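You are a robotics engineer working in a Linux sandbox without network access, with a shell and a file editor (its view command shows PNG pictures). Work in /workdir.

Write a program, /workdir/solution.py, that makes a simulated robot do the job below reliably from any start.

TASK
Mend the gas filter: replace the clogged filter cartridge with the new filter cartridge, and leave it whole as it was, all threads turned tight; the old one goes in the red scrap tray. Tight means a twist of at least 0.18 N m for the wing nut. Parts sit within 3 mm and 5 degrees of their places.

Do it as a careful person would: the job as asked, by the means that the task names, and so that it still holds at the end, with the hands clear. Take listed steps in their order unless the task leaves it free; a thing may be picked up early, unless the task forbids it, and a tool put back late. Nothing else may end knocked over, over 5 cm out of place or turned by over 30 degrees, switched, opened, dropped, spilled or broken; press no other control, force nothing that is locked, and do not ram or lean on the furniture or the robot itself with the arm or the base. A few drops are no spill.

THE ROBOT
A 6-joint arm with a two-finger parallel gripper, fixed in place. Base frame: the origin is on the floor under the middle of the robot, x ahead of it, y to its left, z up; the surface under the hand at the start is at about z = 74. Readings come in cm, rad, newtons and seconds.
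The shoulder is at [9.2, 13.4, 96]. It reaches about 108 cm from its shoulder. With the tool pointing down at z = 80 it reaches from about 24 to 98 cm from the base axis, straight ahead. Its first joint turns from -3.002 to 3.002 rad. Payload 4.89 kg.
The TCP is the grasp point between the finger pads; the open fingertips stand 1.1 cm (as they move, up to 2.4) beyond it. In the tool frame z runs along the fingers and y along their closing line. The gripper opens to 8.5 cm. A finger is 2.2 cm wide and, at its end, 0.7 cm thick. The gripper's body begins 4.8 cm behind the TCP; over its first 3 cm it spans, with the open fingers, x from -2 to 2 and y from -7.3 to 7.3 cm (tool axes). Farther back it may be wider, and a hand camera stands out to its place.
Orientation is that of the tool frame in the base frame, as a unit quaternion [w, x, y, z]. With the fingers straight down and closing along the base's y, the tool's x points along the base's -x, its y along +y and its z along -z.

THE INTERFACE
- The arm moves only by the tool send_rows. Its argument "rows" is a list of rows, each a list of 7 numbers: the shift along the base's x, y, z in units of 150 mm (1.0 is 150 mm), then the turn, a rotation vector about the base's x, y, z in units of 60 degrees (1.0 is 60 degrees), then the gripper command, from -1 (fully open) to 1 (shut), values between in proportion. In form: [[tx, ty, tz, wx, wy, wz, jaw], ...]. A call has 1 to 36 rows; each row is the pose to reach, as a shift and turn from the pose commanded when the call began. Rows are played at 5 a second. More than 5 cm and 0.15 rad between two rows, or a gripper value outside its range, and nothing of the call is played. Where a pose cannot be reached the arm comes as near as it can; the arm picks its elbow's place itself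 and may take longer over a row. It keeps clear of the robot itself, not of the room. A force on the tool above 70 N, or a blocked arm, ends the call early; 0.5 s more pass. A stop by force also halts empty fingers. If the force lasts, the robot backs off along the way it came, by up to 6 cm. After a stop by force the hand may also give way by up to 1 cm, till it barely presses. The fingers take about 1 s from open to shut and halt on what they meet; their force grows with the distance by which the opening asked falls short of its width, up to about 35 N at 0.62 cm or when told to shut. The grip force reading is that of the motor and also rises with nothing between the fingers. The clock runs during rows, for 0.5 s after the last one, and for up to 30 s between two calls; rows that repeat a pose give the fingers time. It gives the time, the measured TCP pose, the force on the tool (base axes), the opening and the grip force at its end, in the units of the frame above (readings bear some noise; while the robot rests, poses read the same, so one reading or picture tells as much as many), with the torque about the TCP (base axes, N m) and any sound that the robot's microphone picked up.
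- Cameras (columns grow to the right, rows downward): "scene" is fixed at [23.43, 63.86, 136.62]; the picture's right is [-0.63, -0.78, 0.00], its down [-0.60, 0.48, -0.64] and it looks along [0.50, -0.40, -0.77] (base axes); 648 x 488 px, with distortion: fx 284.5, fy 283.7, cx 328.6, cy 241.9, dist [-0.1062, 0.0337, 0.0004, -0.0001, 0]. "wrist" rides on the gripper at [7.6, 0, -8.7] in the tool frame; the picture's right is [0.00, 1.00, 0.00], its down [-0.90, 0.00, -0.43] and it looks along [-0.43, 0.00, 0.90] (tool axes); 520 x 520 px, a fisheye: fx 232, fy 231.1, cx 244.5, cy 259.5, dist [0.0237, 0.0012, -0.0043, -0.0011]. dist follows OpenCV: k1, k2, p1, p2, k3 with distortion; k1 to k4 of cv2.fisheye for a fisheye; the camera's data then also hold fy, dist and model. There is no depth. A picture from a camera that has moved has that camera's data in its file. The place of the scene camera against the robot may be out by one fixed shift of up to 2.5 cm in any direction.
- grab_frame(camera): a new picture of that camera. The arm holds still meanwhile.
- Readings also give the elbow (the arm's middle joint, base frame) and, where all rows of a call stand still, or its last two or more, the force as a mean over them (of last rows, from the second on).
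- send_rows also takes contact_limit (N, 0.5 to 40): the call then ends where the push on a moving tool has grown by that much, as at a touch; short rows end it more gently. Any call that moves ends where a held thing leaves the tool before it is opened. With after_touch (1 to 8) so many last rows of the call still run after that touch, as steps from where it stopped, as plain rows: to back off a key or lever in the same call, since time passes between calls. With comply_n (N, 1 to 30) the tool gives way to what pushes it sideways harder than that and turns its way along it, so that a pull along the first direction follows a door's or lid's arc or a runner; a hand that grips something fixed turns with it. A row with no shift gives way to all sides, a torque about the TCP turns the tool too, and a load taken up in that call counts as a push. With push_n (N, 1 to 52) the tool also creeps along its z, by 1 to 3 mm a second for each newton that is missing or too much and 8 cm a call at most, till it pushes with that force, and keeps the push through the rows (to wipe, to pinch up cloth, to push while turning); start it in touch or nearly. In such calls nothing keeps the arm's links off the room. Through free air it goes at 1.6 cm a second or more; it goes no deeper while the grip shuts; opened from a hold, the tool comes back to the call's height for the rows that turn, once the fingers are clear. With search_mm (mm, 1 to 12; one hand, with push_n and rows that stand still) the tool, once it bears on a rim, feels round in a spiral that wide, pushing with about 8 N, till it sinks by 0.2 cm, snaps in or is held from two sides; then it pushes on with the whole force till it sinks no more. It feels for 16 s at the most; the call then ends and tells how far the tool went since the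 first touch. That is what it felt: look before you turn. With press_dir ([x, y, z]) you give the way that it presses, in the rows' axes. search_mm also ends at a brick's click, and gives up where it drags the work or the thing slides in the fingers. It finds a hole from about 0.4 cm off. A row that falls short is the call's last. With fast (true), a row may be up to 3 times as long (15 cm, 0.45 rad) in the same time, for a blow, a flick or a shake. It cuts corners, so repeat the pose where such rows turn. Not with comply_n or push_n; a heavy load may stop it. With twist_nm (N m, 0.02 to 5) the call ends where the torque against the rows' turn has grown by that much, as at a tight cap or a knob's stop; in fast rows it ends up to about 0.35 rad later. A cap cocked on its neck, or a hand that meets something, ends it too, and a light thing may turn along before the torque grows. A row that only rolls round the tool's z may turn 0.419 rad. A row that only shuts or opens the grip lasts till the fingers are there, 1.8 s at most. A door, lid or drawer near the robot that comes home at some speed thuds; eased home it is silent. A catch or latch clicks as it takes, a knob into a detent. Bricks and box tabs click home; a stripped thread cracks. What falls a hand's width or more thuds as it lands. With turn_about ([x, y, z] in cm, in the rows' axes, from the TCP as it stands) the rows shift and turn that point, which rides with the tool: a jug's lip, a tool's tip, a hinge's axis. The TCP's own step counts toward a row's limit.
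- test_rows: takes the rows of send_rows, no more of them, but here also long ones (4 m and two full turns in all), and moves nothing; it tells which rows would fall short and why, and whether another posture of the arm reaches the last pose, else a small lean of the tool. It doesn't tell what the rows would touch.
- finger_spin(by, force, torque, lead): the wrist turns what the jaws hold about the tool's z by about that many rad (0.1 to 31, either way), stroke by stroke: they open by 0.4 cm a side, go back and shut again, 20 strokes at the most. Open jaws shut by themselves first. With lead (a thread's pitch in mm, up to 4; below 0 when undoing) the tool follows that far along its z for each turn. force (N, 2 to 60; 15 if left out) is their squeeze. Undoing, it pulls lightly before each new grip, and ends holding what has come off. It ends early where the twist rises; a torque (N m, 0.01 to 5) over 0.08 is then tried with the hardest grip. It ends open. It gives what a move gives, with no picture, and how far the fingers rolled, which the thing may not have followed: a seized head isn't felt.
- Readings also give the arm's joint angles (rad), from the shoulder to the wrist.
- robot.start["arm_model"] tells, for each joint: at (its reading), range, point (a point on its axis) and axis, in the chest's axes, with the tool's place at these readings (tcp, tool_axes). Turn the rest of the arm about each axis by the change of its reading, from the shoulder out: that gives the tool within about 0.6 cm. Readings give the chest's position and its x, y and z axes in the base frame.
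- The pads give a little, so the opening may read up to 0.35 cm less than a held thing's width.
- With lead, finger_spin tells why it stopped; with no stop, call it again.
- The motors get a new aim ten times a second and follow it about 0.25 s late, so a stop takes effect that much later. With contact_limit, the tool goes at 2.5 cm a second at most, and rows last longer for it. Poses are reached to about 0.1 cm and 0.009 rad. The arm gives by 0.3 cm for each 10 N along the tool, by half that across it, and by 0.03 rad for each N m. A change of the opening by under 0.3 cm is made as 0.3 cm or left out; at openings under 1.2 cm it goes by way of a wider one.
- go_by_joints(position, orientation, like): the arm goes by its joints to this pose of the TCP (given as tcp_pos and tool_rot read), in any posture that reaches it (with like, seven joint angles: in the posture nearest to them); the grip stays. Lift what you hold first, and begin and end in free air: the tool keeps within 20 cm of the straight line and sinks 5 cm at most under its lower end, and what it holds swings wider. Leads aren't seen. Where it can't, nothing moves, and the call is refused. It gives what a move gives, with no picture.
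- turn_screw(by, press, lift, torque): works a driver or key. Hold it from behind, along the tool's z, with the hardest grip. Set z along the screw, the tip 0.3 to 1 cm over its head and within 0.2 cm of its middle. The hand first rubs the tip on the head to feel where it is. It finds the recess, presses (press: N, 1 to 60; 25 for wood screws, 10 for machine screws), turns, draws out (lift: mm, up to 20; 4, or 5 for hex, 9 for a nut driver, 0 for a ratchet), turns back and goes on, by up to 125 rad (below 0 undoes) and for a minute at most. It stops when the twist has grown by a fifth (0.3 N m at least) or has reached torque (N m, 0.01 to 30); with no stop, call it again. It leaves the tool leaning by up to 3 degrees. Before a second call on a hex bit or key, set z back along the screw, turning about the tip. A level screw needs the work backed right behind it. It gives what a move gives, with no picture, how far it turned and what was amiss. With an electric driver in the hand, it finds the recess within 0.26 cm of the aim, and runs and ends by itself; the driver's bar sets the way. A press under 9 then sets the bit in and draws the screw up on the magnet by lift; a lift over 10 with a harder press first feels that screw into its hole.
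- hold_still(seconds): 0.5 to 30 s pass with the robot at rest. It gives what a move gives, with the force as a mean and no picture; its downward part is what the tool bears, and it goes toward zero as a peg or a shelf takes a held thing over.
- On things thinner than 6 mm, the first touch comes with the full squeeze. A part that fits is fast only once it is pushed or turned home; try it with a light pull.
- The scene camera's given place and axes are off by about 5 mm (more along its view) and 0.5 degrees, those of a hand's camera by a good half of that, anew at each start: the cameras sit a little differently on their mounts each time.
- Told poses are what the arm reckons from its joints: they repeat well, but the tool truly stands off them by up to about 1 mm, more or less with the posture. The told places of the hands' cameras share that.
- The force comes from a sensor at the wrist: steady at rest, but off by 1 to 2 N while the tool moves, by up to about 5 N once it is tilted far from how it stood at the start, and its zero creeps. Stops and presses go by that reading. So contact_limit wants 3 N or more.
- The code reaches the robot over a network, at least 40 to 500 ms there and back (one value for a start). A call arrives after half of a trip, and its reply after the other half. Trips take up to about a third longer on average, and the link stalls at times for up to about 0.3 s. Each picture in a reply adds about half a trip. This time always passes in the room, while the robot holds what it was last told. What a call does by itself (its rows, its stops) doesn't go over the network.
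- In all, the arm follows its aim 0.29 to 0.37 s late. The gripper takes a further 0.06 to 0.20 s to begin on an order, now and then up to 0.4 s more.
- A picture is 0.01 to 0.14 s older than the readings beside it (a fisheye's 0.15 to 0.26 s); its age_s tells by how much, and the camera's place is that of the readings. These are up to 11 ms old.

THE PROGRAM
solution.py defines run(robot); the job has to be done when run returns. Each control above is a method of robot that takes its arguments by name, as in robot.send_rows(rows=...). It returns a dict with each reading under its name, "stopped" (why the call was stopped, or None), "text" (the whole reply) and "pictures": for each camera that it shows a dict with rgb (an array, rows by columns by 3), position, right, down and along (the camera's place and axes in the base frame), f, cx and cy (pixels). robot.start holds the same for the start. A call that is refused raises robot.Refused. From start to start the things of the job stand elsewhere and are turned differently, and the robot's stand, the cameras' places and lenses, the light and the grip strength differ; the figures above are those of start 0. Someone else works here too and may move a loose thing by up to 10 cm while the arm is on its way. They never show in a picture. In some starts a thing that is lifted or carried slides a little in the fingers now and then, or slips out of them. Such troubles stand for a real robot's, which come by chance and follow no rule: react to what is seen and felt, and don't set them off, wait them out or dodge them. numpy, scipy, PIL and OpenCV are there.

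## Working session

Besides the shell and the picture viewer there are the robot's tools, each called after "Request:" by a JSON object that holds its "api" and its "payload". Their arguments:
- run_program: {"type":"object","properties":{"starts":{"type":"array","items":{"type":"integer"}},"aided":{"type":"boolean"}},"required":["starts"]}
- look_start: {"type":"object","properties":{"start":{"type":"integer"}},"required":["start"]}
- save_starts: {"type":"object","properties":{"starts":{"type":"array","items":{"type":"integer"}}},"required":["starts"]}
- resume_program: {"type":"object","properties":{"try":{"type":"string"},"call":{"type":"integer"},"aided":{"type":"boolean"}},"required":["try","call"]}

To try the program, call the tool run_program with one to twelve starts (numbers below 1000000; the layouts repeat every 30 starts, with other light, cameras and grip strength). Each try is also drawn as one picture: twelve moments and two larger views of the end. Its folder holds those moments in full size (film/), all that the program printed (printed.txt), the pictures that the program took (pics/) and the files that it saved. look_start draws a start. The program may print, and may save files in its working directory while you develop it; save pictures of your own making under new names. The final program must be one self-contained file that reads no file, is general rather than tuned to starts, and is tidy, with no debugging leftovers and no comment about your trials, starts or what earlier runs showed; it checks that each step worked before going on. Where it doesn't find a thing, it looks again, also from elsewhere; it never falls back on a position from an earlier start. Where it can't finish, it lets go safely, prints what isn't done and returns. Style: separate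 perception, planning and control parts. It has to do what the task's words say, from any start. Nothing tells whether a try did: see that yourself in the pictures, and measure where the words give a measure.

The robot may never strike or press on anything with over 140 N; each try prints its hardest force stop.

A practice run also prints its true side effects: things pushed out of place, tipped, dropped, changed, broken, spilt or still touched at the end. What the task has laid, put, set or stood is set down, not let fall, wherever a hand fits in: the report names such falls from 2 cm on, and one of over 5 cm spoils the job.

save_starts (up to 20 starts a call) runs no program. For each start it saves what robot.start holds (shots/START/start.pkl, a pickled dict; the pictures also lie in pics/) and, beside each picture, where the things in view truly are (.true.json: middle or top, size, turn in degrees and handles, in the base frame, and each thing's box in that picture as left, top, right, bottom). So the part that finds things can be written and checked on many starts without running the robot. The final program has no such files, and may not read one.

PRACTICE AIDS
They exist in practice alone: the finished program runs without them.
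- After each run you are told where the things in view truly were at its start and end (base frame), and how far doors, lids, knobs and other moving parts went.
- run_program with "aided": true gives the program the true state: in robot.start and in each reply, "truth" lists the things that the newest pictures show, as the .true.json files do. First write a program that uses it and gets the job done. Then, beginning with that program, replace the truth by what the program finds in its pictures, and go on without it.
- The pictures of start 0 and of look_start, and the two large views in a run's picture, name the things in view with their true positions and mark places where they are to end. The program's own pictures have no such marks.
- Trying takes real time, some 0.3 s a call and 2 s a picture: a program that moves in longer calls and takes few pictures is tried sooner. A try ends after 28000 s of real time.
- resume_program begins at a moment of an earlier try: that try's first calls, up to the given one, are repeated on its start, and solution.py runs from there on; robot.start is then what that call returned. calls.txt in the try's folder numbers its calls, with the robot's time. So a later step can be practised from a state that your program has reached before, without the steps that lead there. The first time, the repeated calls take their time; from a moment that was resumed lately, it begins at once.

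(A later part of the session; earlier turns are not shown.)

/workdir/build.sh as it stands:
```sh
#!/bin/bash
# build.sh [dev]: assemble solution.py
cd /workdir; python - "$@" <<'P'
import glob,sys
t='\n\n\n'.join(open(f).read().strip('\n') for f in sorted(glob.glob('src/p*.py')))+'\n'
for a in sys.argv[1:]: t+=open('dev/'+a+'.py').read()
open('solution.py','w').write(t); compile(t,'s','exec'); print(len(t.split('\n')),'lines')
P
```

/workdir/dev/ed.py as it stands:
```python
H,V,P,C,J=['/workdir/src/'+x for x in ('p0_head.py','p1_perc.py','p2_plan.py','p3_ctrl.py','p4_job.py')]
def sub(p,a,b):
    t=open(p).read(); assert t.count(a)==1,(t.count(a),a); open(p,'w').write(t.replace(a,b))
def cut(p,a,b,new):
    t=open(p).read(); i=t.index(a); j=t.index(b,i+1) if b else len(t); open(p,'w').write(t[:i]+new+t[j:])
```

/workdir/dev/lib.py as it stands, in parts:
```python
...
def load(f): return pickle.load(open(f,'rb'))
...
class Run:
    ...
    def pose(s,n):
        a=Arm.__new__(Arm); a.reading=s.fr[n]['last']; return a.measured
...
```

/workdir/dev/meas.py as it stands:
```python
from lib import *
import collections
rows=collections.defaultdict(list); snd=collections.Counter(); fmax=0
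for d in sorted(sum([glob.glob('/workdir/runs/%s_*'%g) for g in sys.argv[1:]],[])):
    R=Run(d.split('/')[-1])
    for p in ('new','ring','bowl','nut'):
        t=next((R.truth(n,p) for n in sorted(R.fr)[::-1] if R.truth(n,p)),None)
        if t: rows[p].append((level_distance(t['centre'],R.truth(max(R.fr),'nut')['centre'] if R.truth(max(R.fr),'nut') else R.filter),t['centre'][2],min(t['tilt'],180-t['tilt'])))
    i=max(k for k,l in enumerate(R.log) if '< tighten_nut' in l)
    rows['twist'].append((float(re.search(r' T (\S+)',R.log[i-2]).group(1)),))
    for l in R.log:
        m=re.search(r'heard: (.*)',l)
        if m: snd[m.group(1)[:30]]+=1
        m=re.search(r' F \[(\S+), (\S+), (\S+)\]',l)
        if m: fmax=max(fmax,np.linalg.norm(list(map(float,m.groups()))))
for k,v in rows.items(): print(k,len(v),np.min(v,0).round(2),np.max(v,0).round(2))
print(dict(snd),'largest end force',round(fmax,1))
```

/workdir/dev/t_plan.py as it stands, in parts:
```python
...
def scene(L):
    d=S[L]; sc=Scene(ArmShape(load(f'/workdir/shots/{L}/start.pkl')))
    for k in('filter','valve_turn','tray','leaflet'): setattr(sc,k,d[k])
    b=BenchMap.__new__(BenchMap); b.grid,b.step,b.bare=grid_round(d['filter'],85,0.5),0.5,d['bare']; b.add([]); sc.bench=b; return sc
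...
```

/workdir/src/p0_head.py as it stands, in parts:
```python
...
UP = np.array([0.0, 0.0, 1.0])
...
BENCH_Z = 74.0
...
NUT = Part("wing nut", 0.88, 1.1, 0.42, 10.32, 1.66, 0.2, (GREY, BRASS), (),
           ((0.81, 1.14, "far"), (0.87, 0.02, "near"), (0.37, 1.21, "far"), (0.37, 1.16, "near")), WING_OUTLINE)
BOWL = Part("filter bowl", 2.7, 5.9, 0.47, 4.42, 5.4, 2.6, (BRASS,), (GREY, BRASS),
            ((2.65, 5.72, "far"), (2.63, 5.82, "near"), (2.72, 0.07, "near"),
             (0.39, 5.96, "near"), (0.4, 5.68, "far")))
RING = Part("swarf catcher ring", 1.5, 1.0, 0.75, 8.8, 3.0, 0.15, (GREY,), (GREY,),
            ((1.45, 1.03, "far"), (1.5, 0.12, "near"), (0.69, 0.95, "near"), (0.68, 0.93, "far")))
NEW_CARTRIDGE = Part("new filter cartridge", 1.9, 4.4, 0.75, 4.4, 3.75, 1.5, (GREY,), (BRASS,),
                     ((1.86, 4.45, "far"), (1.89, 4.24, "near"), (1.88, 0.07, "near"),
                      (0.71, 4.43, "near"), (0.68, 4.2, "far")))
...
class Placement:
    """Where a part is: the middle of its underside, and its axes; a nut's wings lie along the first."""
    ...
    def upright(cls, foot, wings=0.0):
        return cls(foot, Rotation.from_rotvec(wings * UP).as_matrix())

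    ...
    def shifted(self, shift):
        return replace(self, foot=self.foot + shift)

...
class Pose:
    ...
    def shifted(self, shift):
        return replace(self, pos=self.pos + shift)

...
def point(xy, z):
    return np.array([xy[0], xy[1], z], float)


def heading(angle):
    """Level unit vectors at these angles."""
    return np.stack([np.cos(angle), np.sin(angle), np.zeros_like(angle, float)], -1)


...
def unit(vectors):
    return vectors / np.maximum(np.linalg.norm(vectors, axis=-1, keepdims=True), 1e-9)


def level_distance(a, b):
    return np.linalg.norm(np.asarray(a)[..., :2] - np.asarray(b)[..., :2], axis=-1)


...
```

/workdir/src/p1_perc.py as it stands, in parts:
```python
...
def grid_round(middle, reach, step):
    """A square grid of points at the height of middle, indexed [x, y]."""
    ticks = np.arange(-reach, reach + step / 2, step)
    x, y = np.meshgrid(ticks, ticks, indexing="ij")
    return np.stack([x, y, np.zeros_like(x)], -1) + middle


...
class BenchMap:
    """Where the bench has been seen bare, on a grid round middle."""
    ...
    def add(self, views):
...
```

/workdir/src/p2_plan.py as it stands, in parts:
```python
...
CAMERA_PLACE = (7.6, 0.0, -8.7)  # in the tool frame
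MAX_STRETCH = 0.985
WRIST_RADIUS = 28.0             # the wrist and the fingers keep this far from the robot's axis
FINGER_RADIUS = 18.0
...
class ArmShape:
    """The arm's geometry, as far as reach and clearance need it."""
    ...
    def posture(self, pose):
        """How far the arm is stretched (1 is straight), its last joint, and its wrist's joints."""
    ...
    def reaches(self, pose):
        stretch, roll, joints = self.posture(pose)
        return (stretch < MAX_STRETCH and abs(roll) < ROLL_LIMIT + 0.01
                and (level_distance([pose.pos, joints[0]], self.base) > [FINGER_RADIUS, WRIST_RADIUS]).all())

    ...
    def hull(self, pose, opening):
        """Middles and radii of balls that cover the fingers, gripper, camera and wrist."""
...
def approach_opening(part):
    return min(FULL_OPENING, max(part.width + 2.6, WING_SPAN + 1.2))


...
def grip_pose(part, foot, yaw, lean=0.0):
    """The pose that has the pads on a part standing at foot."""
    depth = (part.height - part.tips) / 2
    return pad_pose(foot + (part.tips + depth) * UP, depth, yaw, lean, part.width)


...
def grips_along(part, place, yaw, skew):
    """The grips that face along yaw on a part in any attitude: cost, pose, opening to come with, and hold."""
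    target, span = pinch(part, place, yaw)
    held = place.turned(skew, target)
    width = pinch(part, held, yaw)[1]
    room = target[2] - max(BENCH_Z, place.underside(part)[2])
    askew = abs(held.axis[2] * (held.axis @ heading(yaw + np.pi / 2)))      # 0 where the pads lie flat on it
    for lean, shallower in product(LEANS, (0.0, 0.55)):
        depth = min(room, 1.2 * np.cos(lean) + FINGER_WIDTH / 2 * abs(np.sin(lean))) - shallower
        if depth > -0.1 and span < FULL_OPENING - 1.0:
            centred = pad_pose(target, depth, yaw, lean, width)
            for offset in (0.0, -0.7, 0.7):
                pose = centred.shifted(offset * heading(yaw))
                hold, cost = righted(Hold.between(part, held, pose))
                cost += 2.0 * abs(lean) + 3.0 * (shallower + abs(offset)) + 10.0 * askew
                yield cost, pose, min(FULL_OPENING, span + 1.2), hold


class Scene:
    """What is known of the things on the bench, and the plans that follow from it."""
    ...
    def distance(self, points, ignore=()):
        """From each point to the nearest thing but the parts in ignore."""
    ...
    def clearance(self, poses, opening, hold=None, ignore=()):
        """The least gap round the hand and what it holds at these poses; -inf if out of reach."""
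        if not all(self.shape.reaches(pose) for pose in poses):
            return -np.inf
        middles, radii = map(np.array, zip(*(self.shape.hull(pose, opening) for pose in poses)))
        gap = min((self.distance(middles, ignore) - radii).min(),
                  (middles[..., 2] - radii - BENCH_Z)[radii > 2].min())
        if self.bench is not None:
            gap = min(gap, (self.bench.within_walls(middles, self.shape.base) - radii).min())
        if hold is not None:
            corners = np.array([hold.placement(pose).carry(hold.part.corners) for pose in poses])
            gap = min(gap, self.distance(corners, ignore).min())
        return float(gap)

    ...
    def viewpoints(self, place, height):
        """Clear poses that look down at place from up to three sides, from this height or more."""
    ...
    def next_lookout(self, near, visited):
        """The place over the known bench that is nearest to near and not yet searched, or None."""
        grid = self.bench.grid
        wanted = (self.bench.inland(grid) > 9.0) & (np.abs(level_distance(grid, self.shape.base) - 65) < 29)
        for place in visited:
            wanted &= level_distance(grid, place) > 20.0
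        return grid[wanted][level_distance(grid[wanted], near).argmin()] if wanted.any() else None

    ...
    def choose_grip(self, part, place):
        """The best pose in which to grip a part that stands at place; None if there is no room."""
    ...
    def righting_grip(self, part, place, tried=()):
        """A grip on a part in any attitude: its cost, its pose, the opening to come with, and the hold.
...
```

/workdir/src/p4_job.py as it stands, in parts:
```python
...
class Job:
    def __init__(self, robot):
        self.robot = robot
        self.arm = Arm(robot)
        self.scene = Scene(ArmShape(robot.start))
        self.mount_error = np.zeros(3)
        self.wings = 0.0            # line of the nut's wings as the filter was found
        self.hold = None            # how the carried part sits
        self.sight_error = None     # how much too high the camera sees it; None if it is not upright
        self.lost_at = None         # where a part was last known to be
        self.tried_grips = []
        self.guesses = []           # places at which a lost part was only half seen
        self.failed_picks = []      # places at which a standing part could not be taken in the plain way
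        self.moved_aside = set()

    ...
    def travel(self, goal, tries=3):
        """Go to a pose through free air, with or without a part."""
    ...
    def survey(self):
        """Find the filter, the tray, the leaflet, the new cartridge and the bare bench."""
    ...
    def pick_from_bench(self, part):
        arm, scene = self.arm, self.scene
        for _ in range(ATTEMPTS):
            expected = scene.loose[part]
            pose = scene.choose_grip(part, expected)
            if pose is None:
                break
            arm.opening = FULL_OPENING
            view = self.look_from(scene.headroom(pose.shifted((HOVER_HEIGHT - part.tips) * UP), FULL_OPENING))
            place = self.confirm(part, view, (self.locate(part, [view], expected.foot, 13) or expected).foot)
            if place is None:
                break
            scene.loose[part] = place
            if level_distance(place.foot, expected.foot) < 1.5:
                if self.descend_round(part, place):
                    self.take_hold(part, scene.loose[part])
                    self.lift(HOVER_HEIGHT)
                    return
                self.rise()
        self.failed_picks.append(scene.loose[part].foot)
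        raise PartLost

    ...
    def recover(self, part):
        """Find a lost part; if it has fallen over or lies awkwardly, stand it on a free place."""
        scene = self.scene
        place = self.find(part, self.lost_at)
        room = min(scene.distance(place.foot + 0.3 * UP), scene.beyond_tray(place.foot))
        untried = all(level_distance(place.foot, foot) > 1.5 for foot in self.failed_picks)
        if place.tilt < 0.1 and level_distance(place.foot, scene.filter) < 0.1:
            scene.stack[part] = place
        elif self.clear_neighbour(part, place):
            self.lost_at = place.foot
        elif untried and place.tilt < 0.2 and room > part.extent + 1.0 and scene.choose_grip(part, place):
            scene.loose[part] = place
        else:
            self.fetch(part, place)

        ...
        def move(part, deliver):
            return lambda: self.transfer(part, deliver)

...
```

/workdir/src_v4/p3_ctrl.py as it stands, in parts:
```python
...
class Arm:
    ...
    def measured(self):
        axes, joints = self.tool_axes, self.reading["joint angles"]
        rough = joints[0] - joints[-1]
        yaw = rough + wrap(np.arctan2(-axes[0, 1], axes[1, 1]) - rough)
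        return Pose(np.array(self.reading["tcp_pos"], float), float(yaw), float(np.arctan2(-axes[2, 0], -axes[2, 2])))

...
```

```bash
cd /workdir; cat > /tmp/e.py <<'E'
from ed import *
sub(J,"""        self.failed_picks = []      # places at which a standing part could not be taken in the plain way
""","""        self.failed_pick = None     # where a standing part could just not be taken in the plain way
""")
sub(J,"""        self.failed_picks.append(scene.loose[part].foot)
""","""        self.failed_pick = scene.loose[part].foot
""")
sub(J,"""        untried = all(level_distance(place.foot, foot) > 1.5 for foot in self.failed_picks)
""","""        untried = self.failed_pick is None or level_distance(place.foot, self.failed_pick) > 1.5
        self.failed_pick = None
""")
E
PYTHONPATH=dev python /tmp/e.py; ./build.sh logger; dev/py dev/meas.py 047_start41[2-79] 2>&1 | tail -3;  for s in 412 413 414 415 416 417 419 420 421 422 423; do echo == $s $(grep -E "! (pick|park|put|fit)|> fetch|heard" runs/047_start$s/log.txt | cut -c1-60 | head -6); done
```

```text
2181 lines
{} largest end force 0
== 412
== 413 172 346.2 ! put_on_post PartLost
== 414
== 415
== 416
== 417
== 419 204 381.7 ! pick_from_bench PartLost
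== 420
== 421
== 422
== 423
```

Request:
{"api": "run_program", "payload": {"starts": [418,424,425,426,427,428,429,430,431,432,433,434], "aided": true}}

```text
start 418: the program ran to its end; ended at 728 s after 363 calls; force stops 0; side effects: none; picture: runs/048_start418/film.png
truly, at the start (base frame, cm): new filter cartridge middle [65.8, -29.0, 76.2], turned -141.0 degrees; filter bowl middle [54.5, -30.0, 81.3], turned -90.0 degrees; wing nut middle [54.5, -30.0, 85.4], turned -90.0 degrees; scrap top [60.6, -52.3, 74.4], turned -65.0 degrees
truly, at the end (base frame, cm): filter bowl middle [54.5, -30.0, 81.3], turned -104.0 degrees; wing nut middle [54.5, -30.0, 85.4], turned 79.0 degrees; clogged filter cartridge middle [60.5, -52.5, 76.6], turned -60.0 degrees; scrap top [60.6, -52.3, 74.4], turned -65.0 degrees; red scrap tray middle [60.6, -52.3, 75.5], turned -65.0 degrees; filter leaflet middle [83.8, -31.2, 87.3], turned -82.0 degrees
The filter is mended.

start 424: the program ran to its end; ended at 1033 s after 478 calls; force stops 0; side effects: none; picture: runs/048_start424/film.png
truly, at the start (base frame, cm): new filter cartridge middle [44.0, 62.5, 76.2], turned 175.0 degrees; filter bowl middle [59.5, 50.0, 81.3], turned -90.0 degrees; wing nut middle [59.5, 50.0, 85.4], turned -90.0 degrees; scrap top [48.3, 34.0, 74.4], turned -100.0 degrees; red scrap tray middle [48.3, 34.0, 75.5], turned -100.0 degrees
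truly, at the end (base frame, cm): filter bowl middle [59.5, 50.0, 81.3], turned -71.0 degrees; wing nut middle [59.5, 50.0, 85.4], turned -102.0 degrees; clogged filter cartridge middle [48.0, 34.1, 76.6], turned -121.0 degrees; scrap top [48.3, 34.0, 74.4], turned -100.0 degrees; red scrap tray middle [48.3, 34.0, 75.5], turned -100.0 degrees; filter leaflet middle [78.2, 61.5, 87.3], turned -90.0 degrees
The filter is mended.

start 425: the program ran to its end; ended at 648 s after 324 calls; force stops 0; side effects: none; picture: runs/048_start425/film.png
truly, at the start (base frame, cm): new filter cartridge middle [41.3, 36.8, 76.2], turned 64.0 degrees; filter bowl middle [54.5, 40.0, 81.3], turned -90.0 degrees; wing nut middle [54.5, 40.0, 85.4], turned -90.0 degrees; scrap top [54.6, 21.6, 74.4], turned -99.0 degrees
truly, at the end (base frame, cm): filter bowl middle [54.5, 40.0, 81.3], turned -101.0 degrees; wing nut middle [54.5, 40.0, 85.4], turned -103.0 degrees; clogged filter cartridge middle [55.1, 21.5, 76.6], turned -120.0 degrees; scrap top [54.6, 21.6, 74.4], turned -99.0 degrees; red scrap tray middle [54.6, 21.6, 75.5], turned -99.0 degrees; filter leaflet middle [78.2, 45.7, 87.3], turned -101.0 degrees
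The filter is mended.

start 426: the program ran to its end; ended at 647 s after 320 calls; force stops 0; side effects: none; picture: runs/048_start426/film.png
truly, at the start (base frame, cm): new filter cartridge middle [42.4, 59.6, 76.2], turned 84.0 degrees; filter bowl middle [54.5, 45.0, 81.3], turned -90.0 degrees; wing nut middle [54.5, 45.0, 85.4], turned -90.0 degrees; scrap top [42.8, 29.1, 74.4], turned -94.0 degrees; red scrap tray middle [42.8, 29.1, 75.5], turned -94.0 degrees
truly, at the end (base frame, cm): filter bowl middle [54.5, 45.0, 81.3], turned -77.0 degrees; wing nut middle [54.5, 45.0, 85.4], turned -98.0 degrees; clogged filter cartridge middle [43.0, 29.1, 76.6], turned -105.0 degrees; scrap top [42.8, 29.1, 74.4], turned -94.0 degrees; red scrap tray middle [42.8, 29.1, 75.5], turned -94.0 degrees
The filter is mended.

start 427: the program ran to its end; ended at 643 s after 324 calls; force stops 0; side effects: none; picture: runs/048_start427/film.png
truly, at the start (base frame, cm): new filter cartridge middle [49.4, 68.9, 76.2], turned 167.0 degrees; filter bowl middle [59.5, 55.0, 81.3], turned -90.0 degrees; wing nut middle [59.5, 55.0, 85.4], turned -90.0 degrees; scrap top [49.8, 36.2, 74.4], turned -70.0 degrees
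truly, at the end (base frame, cm): filter bowl middle [59.5, 55.0, 81.3], turned -105.0 degrees; wing nut middle [59.5, 55.0, 85.4], turned -101.0 degrees; clogged filter cartridge middle [49.5, 35.9, 76.6], turned -90.0 degrees; scrap top [49.8, 36.2, 74.4], turned -70.0 degrees; red scrap tray middle [49.8, 36.2, 75.5], turned -70.0 degrees
The filter is mended.

start 428: the program ran to its end; ended at 675 s after 327 calls; force stops 0; side effects: none; picture: runs/048_start428/film.png
truly, at the start (base frame, cm): new filter cartridge middle [76.0, 66.1, 76.2], turned 177.0 degrees; filter bowl middle [64.5, 60.0, 81.3], turned -90.0 degrees; wing nut middle [64.5, 60.0, 85.4], turned -90.0 degrees; scrap top [73.3, 35.8, 74.4], turned -88.0 degrees
truly, at the end (base frame, cm): filter bowl middle [64.5, 60.0, 81.3], turned -85.0 degrees; wing nut middle [64.5, 60.0, 85.4], turned -102.0 degrees; clogged filter cartridge middle [73.1, 36.0, 76.6], turned -105.0 degrees; scrap top [73.3, 35.8, 74.4], turned -88.0 degrees; red scrap tray middle [73.3, 35.8, 75.5], turned -88.0 degrees; filter leaflet middle [91.5, 69.2, 87.3], turned -90.0 degrees; ear defenders middle [100.0, 8.0, 78.1], turned -60.0 degrees
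The filter is mended.

start 429: the program ran to its end; ended at 614 s after 328 calls; force stops 0; side effects: none; picture: runs/048_start429/film.png
truly, at the start (base frame, cm): new filter cartridge middle [41.0, 39.6, 76.2], turned -108.0 degrees; filter bowl middle [54.5, 40.0, 81.3], turned -90.0 degrees; wing nut middle [54.5, 40.0, 85.4], turned -90.0 degrees; scrap top [47.3, 23.7, 74.4], turned -50.0 degrees; red scrap tray middle [47.3, 23.7, 75.5], turned -50.0 degrees
truly, at the end (base frame, cm): filter bowl middle [54.5, 40.0, 81.3], turned -104.0 degrees; wing nut middle [54.5, 40.0, 85.4], turned -106.0 degrees; clogged filter cartridge middle [48.0, 23.5, 76.6], turned -90.0 degrees; scrap top [47.3, 23.7, 74.4], turned -50.0 degrees; red scrap tray middle [47.3, 23.7, 75.5], turned -50.0 degrees; filter leaflet middle [81.7, 31.1, 87.3], turned -92.0 degrees
The filter is mended.

start 430: the program ran to its end; ended at 709 s after 372 calls; force stops 0; side effects: none; picture: runs/048_start430/film.png
truly, at the start (base frame, cm): new filter cartridge middle [55.4, 53.8, 76.2], turned -69.0 degrees; filter bowl middle [59.5, 40.0, 81.3], turned -90.0 degrees; wing nut middle [59.5, 40.0, 85.4], turned -90.0 degrees; scrap top [62.3, 12.5, 74.4], turned -87.0 degrees; red scrap tray middle [62.3, 12.5, 75.5], turned -87.0 degrees
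truly, at the end (base frame, cm): filter bowl middle [59.5, 40.0, 81.3], turned -79.0 degrees; wing nut middle [59.5, 40.0, 85.4], turned 79.0 degrees; clogged filter cartridge middle [62.0, 12.5, 76.6], turned -110.0 degrees; scrap top [62.3, 12.5, 74.4], turned -87.0 degrees; red scrap tray middle [62.3, 12.5, 75.5], turned -87.0 degrees; ear defenders middle [95.0, -12.0, 78.1], turned -60.0 degrees
The filter is mended.

start 431: the program ran to its end; ended at 900 s after 408 calls; force stops 0; side effects: none; picture: runs/048_start431/film.png
truly, at the start (base frame, cm): new filter cartridge middle [90.4, -58.1, 76.2], turned 53.0 degrees; filter bowl middle [60.0, -59.5, 81.3], turned -180.0 degrees; wing nut middle [60.0, -59.5, 85.4], turned -180.0 degrees; scrap top [33.3, -54.5, 74.4], turned 165.0 degrees; red scrap tray middle [33.3, -54.5, 75.5], turned 165.0 degrees
truly, at the end (base frame, cm): new filter cartridge middle [94.1, -62.2, 76.2], turned 51.0 degrees; swarf catcher ring middle [49.9, -45.3, 74.5], turned 179.0 degrees; filter bowl middle [45.3, -64.3, 77.0], turned -180.0 degrees; wing nut middle [59.9, -47.4, 75.1], turned -1.0 degrees; clogged filter cartridge middle [33.0, -54.3, 76.6], turned 150.0 degrees; scrap top [33.3, -54.5, 74.4], turned 166.0 degrees
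Stopped: the new filter cartridge cannot be reached. Not done: fit the new cartridge; fit the ring; fit the bowl; fit and tighten the wing nut; check the tray.

start 432: the program ran to its end; ended at 664 s after 333 calls; force stops 0; side effects: none; picture: runs/048_start432/film.png
truly, at the start (base frame, cm): new filter cartridge middle [45.4, 55.3, 76.2], turned 32.0 degrees; filter bowl middle [54.5, 50.0, 81.3], turned -90.0 degrees; wing nut middle [54.5, 50.0, 85.4], turned -90.0 degrees; scrap top [52.2, 26.9, 74.4], turned -109.0 degrees
truly, at the end (base frame, cm): filter bowl middle [54.5, 50.0, 81.3], turned -78.0 degrees; wing nut middle [54.5, 50.0, 85.4], turned -102.0 degrees; clogged filter cartridge middle [52.6, 26.5, 76.6], turned -120.0 degrees; scrap top [52.2, 26.9, 74.4], turned -109.0 degrees; red scrap tray middle [52.2, 26.9, 75.5], turned -109.0 degrees; filter leaflet middle [76.5, 61.4, 87.3], turned -73.0 degrees
The filter is mended.

start 433: the program ran to its end; ended at 707 s after 318 calls; force stops 0; side effects: none; picture: runs/048_start433/film.png
truly, at the start (base frame, cm): new filter cartridge middle [59.7, -50.0, 76.2], turned 160.0 degrees; filter bowl middle [60.0, -64.5, 81.3], turned -180.0 degrees; wing nut middle [60.0, -64.5, 85.4], turned -180.0 degrees; scrap top [38.2, -53.3, 74.4], turned -158.0 degrees
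truly, at the end (base frame, cm): filter bowl middle [60.0, -64.5, 81.3], turned 175.0 degrees; wing nut middle [60.0, -64.5, 85.4], turned 170.0 degrees; clogged filter cartridge middle [38.1, -53.6, 76.6], turned 180.0 degrees; scrap top [38.2, -53.3, 74.4], turned -158.0 degrees; red scrap tray middle [38.2, -53.3, 75.5], turned -158.0 degrees
The filter is mended.

start 434: the program ran to its end; ended at 769 s after 373 calls; force stops 0; side effects: none; picture: runs/048_start434/film.png
truly, at the start (base frame, cm): new filter cartridge middle [71.0, 62.6, 76.2], turned 108.0 degrees; filter bowl middle [59.5, 55.0, 81.3], turned -90.0 degrees; wing nut middle [59.5, 55.0, 85.4], turned -90.0 degrees; scrap top [59.8, 28.5, 74.4], turned -74.0 degrees
truly, at the end (base frame, cm): filter bowl middle [59.5, 55.0, 81.3], turned -81.0 degrees; wing nut middle [59.5, 55.0, 85.4], turned 80.0 degrees; clogged filter cartridge middle [60.5, 29.0, 76.6], turned -90.0 degrees; scrap top [59.8, 28.5, 74.4], turned -74.0 degrees; red scrap tray middle [59.8, 28.5, 75.5], turned -74.0 degrees; filter leaflet middle [91.3, 47.6, 87.3], turned -93.0 degrees
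The filter is mended.
```

```bash
cd /workdir; f=runs/048_start431/log.txt; L=$(grep -n "> transfer new" $f | tail -1 | cut -d: -f1); sed -n "$L,\$p" $f | grep -vE "PIC$" | cut -c1-170 | head -70; echo ...; tail -12 $f | cut -c1-170; cat dev/lib.py; cat dev/t_moved.py
```

```text
 193 402.1 > transfer new put_on_post
 193 402.1   > pick_from_bench new
 194 407.6     . 19 [89.49, -58.01, 83.73] y-48 F [1.17, 0.61, 0.67] T -0.05 w 8.48 g 0.0 
 195 407.6     > locate new (V195) [89.97 -58.59 74.00] 13
 195 407.6       = best_place (V195) -> ([90.65 -58.29 74.00],0.94) 0.0s
 195 407.6     < locate Pl([90.65 -58.29 74.00] w0)
 195 407.6     > confirm new V195 [90.65 -58.29 74.00]
 195 407.6       = refine_standing V195 new -> ([90.39 -58.23 74.02],0.96) 0.0s
 195 407.6     < confirm Pl([90.39 -58.23 74.02] w0)
 195 407.6     > descend_round new Pl([90.39 -58.23 74.02] w0)
 196 409.7       . 3 [89.95, -57.69, 83.75] y-48 F [-0.25, 1.66, -0.06] T -0.04 w 6.4 g 0.1 
 197 413.5       . 14 contact [89.94, -57.68, 77.96] y-48 F [0.37, 1.64, 0.79] T -0.12 w 6.4 g 0.1 
 198 413.5       PIC new[94.1, -62.2, 76.2] y51 t0
 198 413.5       > confirm new V198 [90.39 -58.23 74.02]
 198 413.5         = refine_standing V198 new -> ([90.66 -59.01 74.01],0.35) 0.1s
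 198 413.5     < descend_round False
 199 416.2     . 6 [89.99, -57.71, 83.95] y-48 F [0.43, 1.24, 0.29] T -0.09 w 6.4 g 0.0 
 200 417.9     . 3 [89.97, -57.71, 83.72] y-48 F [0.7, 1.03, 0.4] T -0.11 w 8.48 g 0.2 
 201 417.9     > locate new (V201) [90.39 -58.23 74.02] 13
 201 417.9       = best_place (V201) -> ([94.11 -62.49 74.00],0.93) 0.0s
 201 417.9     < locate Pl([94.11 -62.49 74.00] w0)
 201 417.9     > confirm new V201 [94.11 -62.49 74.00]
 201 417.9       = refine_standing V201 new -> ([94.13 -62.37 74.00],0.89) 0.1s
 201 417.9     < confirm Pl([94.13 -62.37 74.00] w0)
 201 417.9   ! pick_from_bench PartLost 
 201 417.9   > let_go
 201 417.9     > release
 202 419.6       . 1 [89.97, -57.71, 83.73] y-48 F [0.8, 1.0, 0.39] T -0.1 w 8.48 g 0.1 
 203 420.7       . 1 [89.97, -57.71, 83.73] y-48 F [0.76, 1.02, 0.42] T -0.11 w 8.48 g 0.0 
 204 422.3       . 3 [89.97, -57.71, 83.73] y-48 F [0.77, 1.04, 0.36] T -0.08 w 8.48 g 0.0 
 204 422.3   > recover new
 204 422.3     > find new [89.97 -57.71 83.72]
 204 422.3       > search new [89.97 -57.71 83.72]
 205 426.8         . 17 [73.77, -35.68, 93.95] y-144 F [-0.42, 0.55, 0.34] T 0.01 w 8.48 g 0.1 
 207 431.9         . 18 [68.81, -35.9, 94.01] y-30 F [-0.02, 0.86, 1.0] T 0.0 w 8.48 g 0.0 
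 209 436.9         . 18 [71.09, -40.45, 93.95] y85 F [0.0, 1.01, 0.04] T 0.02 w 8.48 g 0.0 
 210 436.9         = likely_spots (V206,V208,V210) new -> () 0.1s
 211 440.1         . 8 [56.84, -55.28, 93.98] y69 F [-0.37, 0.46, 0.4] T 0.01 w 8.48 g 0.0 
 213 445.2         . 18 [55.76, -50.3, 93.98] y-45 F [-0.34, 0.56, 0.46] T 0.02 w 8.48 g 0.1 
 215 450.3         . 18 [60.71, -51.41, 93.97] y-160 F [-0.5, 0.76, 0.36] T 0.01 w 8.48 g 0.0 
 216 450.3         = likely_spots (V212,V214,V216) new -> () 0.1s
 217 453.5         . 8 [52.34, -70.53, 93.98] y-173 F [-0.12, 0.57, -0.09] T 0.01 w 8.48 g 0.0 
 219 458.6         . 18 [47.84, -68.36, 93.96] y-58 F [-0.47, 0.74, 0.16] T 0.01 w 8.48 g 0.0 
 221 463.7         . 18 [51.02, -68.49, 93.95] y56 F [-0.8, 0.5, -0.12] T 0.02 w 8.48 g 0.0 
 222 463.7         = likely_spots (V218,V220,V222) new -> ([37.75 -58.75 74.00]) 0.1s
 222 463.7         > examine new [37.75 -58.75 74.00] (V218,V220,V222)
 223 466.9           . 8 [35.92, -61.11, 83.01] y53 F [-0.24, 1.0, 0.24] T 0.02 w 8.48 g 0.0 
 225 471.9           . 18 [36.4, -56.06, 83.0] y-62 F [-0.87, 1.44, 0.39] T 0.01 w 8.48 g 0.2 
 227 477.1           . 18 [40.78, -58.54, 82.97] y-176 F [-0.19, 0.51, 0.59] T 0.01 w 8.48 g 0.1 
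 228 477.1           > confirm bowl V224 [45.35 -64.45 74.00]
 228 477.1             = refine_standing V224 bowl -> ([45.12 -65.01 74.00],0.39) 0.1s
 228 477.1           > confirm bowl V226 [45.35 -64.45 74.00]
 228 477.1             = refine_standing V226 bowl -> ([45.36 -64.57 74.00],0.57) 0.0s
 228 477.1           > confirm bowl V228 [45.35 -64.45 74.00]
 228 477.1             = refine_standing V228 bowl -> ([45.26 -64.45 74.02],0.88) 0.1s
 228 477.1           < confirm Pl([45.26 -64.45 74.02] w0)
 228 477.1           > confirm clogged V224 [33.00 -54.40 74.40]
 228 477.1             = refine_standing V224 clogged -> ([33.05 -54.31 74.40],0.81) 0.1s
 228 477.1           < confirm Pl([33.05 -54.31 74.40] w0)
 228 477.1           = fit_silhouette (V224,V226,V228) new -> (Pl([36.48 -56.90 74.00] w0),0.46) 0.1s
 228 477.1         < examine (Pl([36.48 -56.90 74.00] w0),0.84)
 229 481.5         . 12 [54.47, -31.43, 93.95] y-151 F [-0.09, 1.42, 0.22] T 0.0 w 8.48 g 0.1 
 231 486.7         . 18 [49.47, -31.17, 93.95] y-36 F [-0.46, 1.02, 0.05] T 0.02 w 8.48 g 0.0 
 233 491.8         . 18 [51.28, -35.88, 93.96] y79 F [-0.35, 0.61, 0.32] T 0.01 w 8.48 g 0.0 
 234 491.8         = likely_spots (V230,V232,V234) new -> () 0.1s
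 235 495.5         . 10 [36.14, -56.89, 93.99] y55 F [-0.57, 0.39, 0.62] T 0.0 w 8.48 g 0.0 
 237 500.5         . 18 [36.36, -51.88, 93.97] y-60 F [0.02, 0.58, 0.81] T 0.01 w 8.48 g 0.1 
 239 505.5         . 18 [40.93, -54.17, 94.02] y-174 F [-0.51, 0.95, 0.41] T 0.0 w 8.48 g 0.0 
 240 505.5         = likely_spots (V236,V238,V240) new -> ([37.25 -59.25 74.00],[27.65 -51.45 74.00],[27.25 -58.25 74.00]) 0.1s
 240 505.5         > examine new [27.65 -51.45 74.00] (V236,V238,V240)
...
 405 894.6     > clear_neighbour new Pl([94.08 -62.52 74.00] w0)
 405 894.6     < clear_neighbour False
 405 894.6     > fetch new Pl([94.08 -62.52 74.00] w0)
 405 894.6     ! fetch NoWay the new filter cartridge cannot be reached
 405 894.6   ! recover NoWay the new filter cartridge cannot be reached
 405 894.6 ! transfer NoWay the new filter cartridge cannot be reached
 405 894.6 > give_up
 405 894.6   > let_go
 405 894.6     > release
 406 896.9       . 1 [82.78, -39.7, 93.97] y-144 F [-0.1, 0.77, 0.0] T 0.01 w 8.51 g 0.1 
 407 898.1       . 1 [82.78, -39.7, 93.97] y-144 F [-0.12, 0.73, 0.01] T 0.0 w 8.51 g 0.1 
 408 899.7       . 3 [82.78, -39.7, 93.97] y-144 F [-0.12, 0.73, 0.01] T 0.01 w 8.51 g 0.2 
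import pickle,glob,json,time,sys,os
for _f in sorted(glob.glob('/workdir/src/p*.py')): exec(compile(open(_f).read(),_f,'exec'))
def load(f): return pickle.load(open(f,'rb'))
def qR(q): return Rotation.from_quat([q[1],q[2],q[3],q[0]]).as_matrix()
def oldview(f):
    d=load(f); l=d['last']; return View(d['pic'],(np.array(l['tcp_pos']),qR(l['tool_rot'])),l['width'])
def truths(s):
    th={}
    for c in ('scene','wrist'):
        for t in json.load(open(f'/workdir/shots/{s%30}/pics/000_{c}.true.json'))['things']: th[t['name']]=t
    return th
def showcol(v):
    return np.clip(v.colours@np.array([[200,80,0],[160,160,160],[0,220,255],[0,0,255]]),0,255).astype(np.uint8)
import re
SHORT={'wing nut':'nut','filter bowl':'bowl','swarf catcher ring':'ring','clogged filter cartridge':'clogged','new filter cartridge':'new','red scrap tray':'tray'}
PARTS={'nut':NUT,'bowl':BOWL,'ring':RING,'clogged':OLD_CARTRIDGE,'new':NEW_CARTRIDGE}
class Run:
    def __init__(s,name):
        s.name=name; s.dir='/workdir/runs/'+name; s.fr={f['n']:f for f in load(s.dir+'/frames.pkl')}; s.log=open(s.dir+'/log.txt').read().split('\n'); s.m=np.zeros(3); s.start=int(name.split('start')[1])
        last=s.fr[max(s.fr)]
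        if 'mount' in last: s.m=last['mount'][:3]; s.filter=last['filter']
        if len(last['mount'])==6 and os.path.exists('/workdir/dev/cal.pkl'): s.m,s.filter=load('/workdir/dev/cal.pkl')[name]
    def rgb(s,n):
        if 'png' in s.fr[n]: return cv2.imdecode(s.fr[n]['png'],1)
        return cv2.imread(sorted(glob.glob(s.dir+'/pics/*.png'))[2+sorted(s.fr).index(n)])[:,:,::-1]
    def view(s,n):
        f=s.fr[n]; l=f['last']; v=View(dict(f['pic'],rgb=s.rgb(n)),(np.array(l['tcp_pos']),qR(l['tool_rot'])),l['width']); v.correct(s.m); return v
    def pose(s,n):
        a=Arm.__new__(Arm); a.reading=s.fr[n]['last']; return a.measured
    def truth(s,n,name):
        for t in s.fr[n]['truth'] or []:
            if SHORT.get(t['name'])==name: return t
    def foot(s,n,name):
        t=s.truth(n,name); return None if t is None else np.array(t['centre'])-UP*(1.1 if name=='nut' else PARTS[name].height/2)
    def frames(s,step):
        """(n, part) of pictures taken inside a step"""
        out=[]; part=None; stack=[]
        for l in s.log:
            w=l.split()
            if len(w)<3 or not w[0].isdigit(): continue
            depth=(len(l[11:])-len(l[11:].lstrip()))//2
            if w[2]=='>':
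                stack=stack[:depth]+[w[3]]
                if len(w)>4 and w[4] in PARTS: part=w[4]
            if w[2]=='PIC' and depth and stack[depth-1]==step: out.append((int(w[0]),part))
        return out
def crop(v,c,h,S=360,pts=None,label='',gamma=0.6):
    u=v.project(c); x0,y0=int(u[0])-h,int(u[1])-h
    im=np.pad(v.picture['rgb'],((200,200),(200,200),(0,0)))[y0+200:y0+200+2*h,x0+200:x0+200+2*h,::-1]
    im=cv2.resize(im,(S,S),interpolation=cv2.INTER_CUBIC); im=(255*(im/255.)**gamma).astype(np.uint8)
    if pts is not None:
        for q in v.project(pts): cv2.circle(im,tuple(int(round(x)) for x in (q-[x0,y0]+.5)*S/(2*h)-.5),1,(0,0,255),-1)
    cv2.putText(im,label,(3,14),0,0.5,(0,255,0),1); return im
def montage(ims,cols,out='/tmp/a.png'):
    ims=list(ims)
    while len(ims)%cols: ims.append(ims[0]*0)
    cv2.imwrite(out,np.vstack([np.hstack(ims[i:i+cols]) for i in range(0,len(ims),cols)]))
from lib import *
for d in sorted(sum((glob.glob('/workdir/runs/'+a+'*') for a in sys.argv[1:]),[])):
    if not os.path.exists(d+'/frames.pkl'): continue
    R=Run(d.split('/')[-1]); last={}
    for n,f in sorted(R.fr.items()):
        for t in f['truth'] or []:
            if 'centre' not in t or t['name'] in('wing nut','filter bowl','swarf catcher ring','clogged filter cartridge'): continue
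            if t['name']=='new filter cartridge' and any(k==n0 for n0,p in R.frames('take_hold') if p=='new' for k in range(n+1)): continue
            o=last.get(t['name']); 
            if o and (level_distance(o[1]['centre'],t['centre'])>0.6): print(R.name,t['name'],o[0],o[1]['centre'],o[1]['yaw'],'->',n,t['centre'],t['yaw'],'clock',f['last']['clock'],'tcp',f['last']['tcp_pos'])
            last[t['name']]=(n,t)
```

View /workdir/runs/048_start431/film.png

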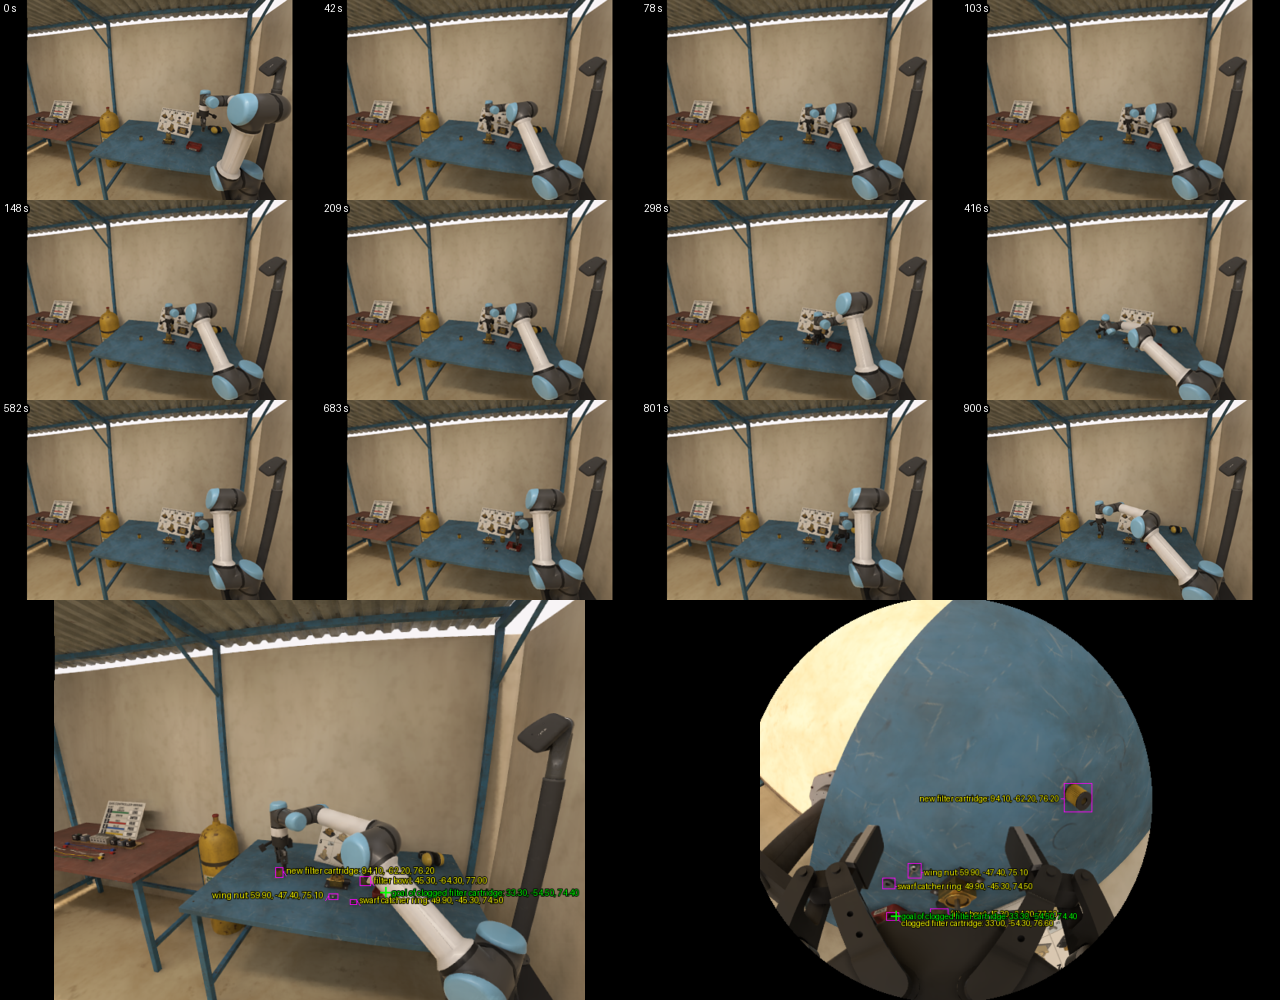

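```bash
cd /workdir; sed -n 1,40p dev/t_plan.py; cat > /tmp/r.py <<'E'
from lib import *
st=load('/workdir/shots/11/start.pkl'); sh=ArmShape(st); print(sh.base,sh.side,sh.links,sh.wrist_link,sh.tool_length)
sc=Scene(sh)
b=np.radians(-33.5)
for part in (NEW_CARTRIDGE,RING,NUT,BOWL):
  out=[]
  for lean in list(range(-84,-35,6))+[0,18,24,30,36,42,48,54]:
    best=(0,0,0)
    for yaw in np.arange(-180,180,15):
        for r in np.arange(125,95,-0.5):
            if r<=best[0]: break
            p=grip_pose(part,point(r*heading(b),BENCH_Z),b+np.radians(yaw),np.radians(lean))
            if sh.reaches(p) and sh.reaches(p.shifted(7*UP)) and sc.clearance([p],approach_opening(part))>0.5: best=(r,yaw,sc.clearance([p],6)); break
    out.append('%d:%.1f(y%d c%.1f)'%(lean,*best))
  print(part.name,' '.join(out))
E
cp /tmp/r.py dev/t_reach.py; dev/py dev/t_reach.py
```

```text
from lib import *
import collections
S=load('/workdir/dev/scenes.pkl'); rng=np.random.default_rng(int(sys.argv[1])); N=int(sys.argv[2]); mode=sys.argv[3] if len(sys.argv)>3 else 'any'
def scene(L):
    d=S[L]; sc=Scene(ArmShape(load(f'/workdir/shots/{L}/start.pkl')))
    for k in('filter','valve_turn','tray','leaflet'): setattr(sc,k,d[k])
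    b=BenchMap.__new__(BenchMap); b.grid,b.step,b.bare=grid_round(d['filter'],85,0.5),0.5,d['bare']; b.add([]); sc.bench=b; return sc
SC={L:scene(L) for L in S}
class FakeArm:
    pressed=False
    def __init__(s,pose): s.pose=pose; s.opening=8.5; s.width=8.5; s.gripping=True; s.bad=[]
    def move(s,*c,**k):
        for p in c:
            if not all(s.shape.reaches(q) for q in s.pose.steps_to(p,1.5,0.15)): s.bad.append(p)
            s.pose=p
    def set_opening(s,o,rows=1): s.opening=o; s.width=o+1.2 if rows==3 else o
    measured=property(lambda s:s.pose)
class FakeJob(Job):
    def __init__(s,sc,pose):
        s.scene=sc; s.arm=FakeArm(pose); s.arm.shape=sc.shape; s.hold=None; s.sight_error=None; s.tried_grips=[]
    def look(s): return 1
    def lower_onto(s,foot,creep=0): s.arm.pose=s.hold.pose_for(foot,s.arm.pose.yaw); return 0.
res=collections.Counter(); T=[]
for i in range(N):
    part=[NUT,BOWL,RING,NEW_CARTRIDGE][int(rng.integers(4))]
    while True:
        L=int(rng.integers(30)); sc=SC[L]; sc.loose={}; sc.stack={}
        p=sc.filter+rng.uniform(0,1)**0.5*50*heading(rng.uniform(0,7)); r=level_distance(p,sc.shape.base)
        if sc.bench.inland(p)>1.5 and sc.distance(p+0.5*UP)>part.extent and sc.beyond_tray(p)>3 and (mode!='near' or r<38) and (mode!='far' or 75<r<98): break
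    tilt=[np.pi/2,np.pi/2,0,np.pi][int(rng.integers(4))] if part in(BOWL,NEW_CARTRIDGE) else [0,1.3,np.pi/2,np.pi][int(rng.integers(4))] if part is NUT else [0,np.pi/2][int(rng.integers(2))]
    pl=Placement(p,Rotation.from_euler('ZX',[rng.uniform(0,7),tilt]).as_matrix()); pl=pl.shifted(p-pl.underside(part))
    j=FakeJob(sc,sc.overlook(sc.filter)); stage='views'; t0=time.process_time()
    try:
        nv=len(j.look_round(p,9.0))
        if part is BOWL:
            stage='top'; q=sc.viewpoint_of_top(BOWL,pl) or sc.viewpoint_of_top(BOWL,pl.end_for_end(BOWL))
            if q: j.travel(q)
        stage='fetch'; j.fetch(part,pl); stage='back'; j.look_round(j.lost_at,9.0); out='ok' if not j.arm.bad else 'bad'
    except (JobError,PartLost) as e: out=stage+('+held' if j.hold else '')+': '+re.sub(part.name,'X',str(e))
    T.append(time.process_time()-t0); res[out]+=1
[ 6.01  0.   96.01] 13.394170000000003 81.70001174690972 10.001485999999996 24.202879046579035
new filter cartridge -84:0.0(y0 c0.0) -78:96.0(y-105 c0.9) -72:102.5(y-120 c1.0) -66:103.5(y-120 c3.3) -60:111.0(y-165 c0.8) -54:111.0(y-165 c3.8) -48:110.5(y-165 c5.6) -42:110.0(y-165 c6.2) -36:108.5(y-165 c6.7) 0:0.0(y0 c0.0) 18:103.0(y-15 c7.6) 24:105.5(y0 c6.5) 30:107.5(y0 c5.3) 36:109.0(y0 c4.0) 42:110.5(y0 c2.6) 48:111.0(y0 c1.1) 54:0.0(y0 c0.0)
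swarf catcher ring -84:0.0(y0 c0.0) -78:0.0(y0 c0.0) -72:99.5(y-120 c0.5) -66:103.5(y-120 c2.0) -60:107.0(y-135 c2.1) -54:111.0(y-165 c2.5) -48:110.5(y-165 c4.3) -42:110.0(y-165 c4.9) -36:108.5(y-165 c5.4) 0:95.5(y-180 c6.4) 18:103.0(y-15 c6.3) 24:105.5(y0 c5.3) 30:107.5(y0 c4.0) 36:109.0(y0 c2.7) 42:110.5(y0 c1.3) 48:0.0(y0 c0.0) 54:0.0(y0 c0.0)
wing nut -84:0.0(y0 c0.0) -78:0.0(y0 c0.0) -72:100.0(y-120 c0.5) -66:103.5(y-120 c2.0) -60:107.0(y-135 c2.2) -54:111.0(y-165 c2.6) -48:111.0(y-165 c4.4) -42:110.0(y-165 c5.0) -36:108.5(y-165 c5.5) 0:95.5(y-180 c6.5) 18:103.0(y-15 c6.4) 24:105.5(y0 c5.4) 30:107.5(y0 c4.1) 36:109.0(y0 c2.8) 42:110.5(y0 c1.4) 48:0.0(y0 c0.0) 54:0.0(y0 c0.0)
filter bowl -84:0.0(y0 c0.0) -78:96.0(y-105 c2.0) -72:102.5(y-120 c1.8) -66:106.0(y-135 c1.0) -60:110.5(y-165 c1.8) -54:111.0(y-165 c4.7) -48:110.5(y-165 c6.5) -42:109.5(y-165 c7.1) -36:108.5(y-165 c7.5) 0:0.0(y0 c0.0) 18:103.0(y0 c8.4) 24:105.0(y-15 c7.4) 30:107.0(y0 c6.2) 36:109.0(y0 c4.8) 42:110.0(y0 c3.5) 48:111.0(y0 c2.0) 54:111.5(y0 c0.6)
```

```bash
cd /workdir; cat > /tmp/e.py <<'E'
from ed import *
sub(P,"MAX_STRETCH = 0.985\n","MAX_STRETCH = 0.998\n")
sub(P,"""        \"\"\"The least gap round the hand and what it holds at these poses; -inf if out of reach.\"\"\"
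        if not all(self.shape.reaches(pose) for pose in poses):
            return -np.inf
        middles, radii = map(np.array, zip(*(self.shape.hull(pose, opening) for pose in poses)))
        gap = min((self.distance(middles, ignore) - radii).min(),
                  (middles[..., 2] - radii - BENCH_Z)[radii > 2].min())
""","""        \"\"\"The least gap round the hand and what it holds at these poses; -inf if out of reach.

        An arm that is nearly straight counts as short of room, too.
        \"\"\"
        if not all(self.shape.reaches(pose) for pose in poses):
            return -np.inf
        middles, radii = map(np.array, zip(*(self.shape.hull(pose, opening) for pose in poses)))
        gap = min((self.distance(middles, ignore) - radii).min(),
                  (middles[..., 2] - radii - BENCH_Z)[radii > 2].min(),
                  150.0 * (MAX_STRETCH - max(self.shape.posture(pose)[0] for pose in poses)))
""")
sub(P,"(np.abs(level_distance(grid, self.shape.base) - 65) < 29)","(np.abs(level_distance(grid, self.shape.base) - 61) < 25)")
sub(P,"for offset in (0.0, -0.7, 0.7):","for offset in (0.0, -0.8, 0.8):")
E
cp -r src /tmp/src_before; PYTHONPATH=dev python /tmp/e.py; cat > dev/t_reach2.py <<'E'
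from lib import *
S=load('/workdir/dev/scenes.pkl')
def scene(L):
    d=S[L]; sc=Scene(ArmShape(load(f'/workdir/shots/{L}/start.pkl')))
    for k in('filter','valve_turn','tray','leaflet'): setattr(sc,k,d[k])
    b=BenchMap.__new__(BenchMap); b.grid,b.step,b.bare=grid_round(d['filter'],85,0.5),0.5,d['bare']; b.add([]); sc.bench=b; return sc
sc=scene(11); u=unit(np.array([94.1,-62.2,0]))
for r in (107.5,109,110,111,111.5,112,112.4,112.8,113.2,113.6):
    pl=Placement.upright(point(r*u,74)); p=sc.choose_grip(NEW_CARTRIDGE,pl)
    s='%.1f'%r
    if p: s+=' plain y%.0f l%.0f s%.4f'%(np.degrees(p.yaw),np.degrees(p.lean),sc.shape.posture(p)[0])
    try:
        c,p,o,h=sc.righting_grip(NEW_CARTRIDGE,pl); s+=' fetch y%.0f l%.0f s%.4f'%(np.degrees(p.yaw),np.degrees(p.lean),sc.shape.posture(p)[0])
    except NoWay: pass
    print(s)
for r in (80,84,86,88):
    print(r,len(sc.viewpoints(point(sc.shape.base+r*u,74),20.)))
E
dev/py dev/t_reach2.py
```

```text
107.5 plain y-50 l36 s0.9688 fetch y-45 l35 s0.9701
109.0 plain y-50 l42 s0.9730 fetch y120 l-50 s0.9790
110.0 plain y-50 l42 s0.9853 fetch y120 l-50 s0.9826
111.0 plain y-50 l42 s0.9976 fetch y120 l-50 s0.9948
111.5 plain y-35 l42 s0.9953 fetch y120 l-55 s0.9977
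112.0
112.4
112.8
113.2
113.6
80 3
84 3
86 3
88 3
```

```bash
cd /workdir; cat > dev/probe2.py <<'E'


def run(robot):
    job=Job(robot); job.survey(); sc=job.scene; arm=job.arm; u=unit(np.array([94.1,-62.2,0]))
    for yaw,lean in((-35,42),(-42,48)):
        for r in (108,110,111,111.5,112,112.5,113,113.5):
            p=grip_pose(NEW_CARTRIDGE,point(r*u,BENCH_Z+6),np.radians(yaw),np.radians(lean))
            if r==108: job.travel(p)
            s=arm.move(p,step=0.5,rest=3)
            print(yaw,lean,r,'%.4f'%sc.shape.posture(p)[0],s,(arm.measured.pos-p.pos).round(2),round(arm.reading['joint angles'][3],3))
        arm.move(arm.pose.shifted(-8*u+5*UP),step=1)
E
./build.sh probe2
```

```text
2120 lines
```

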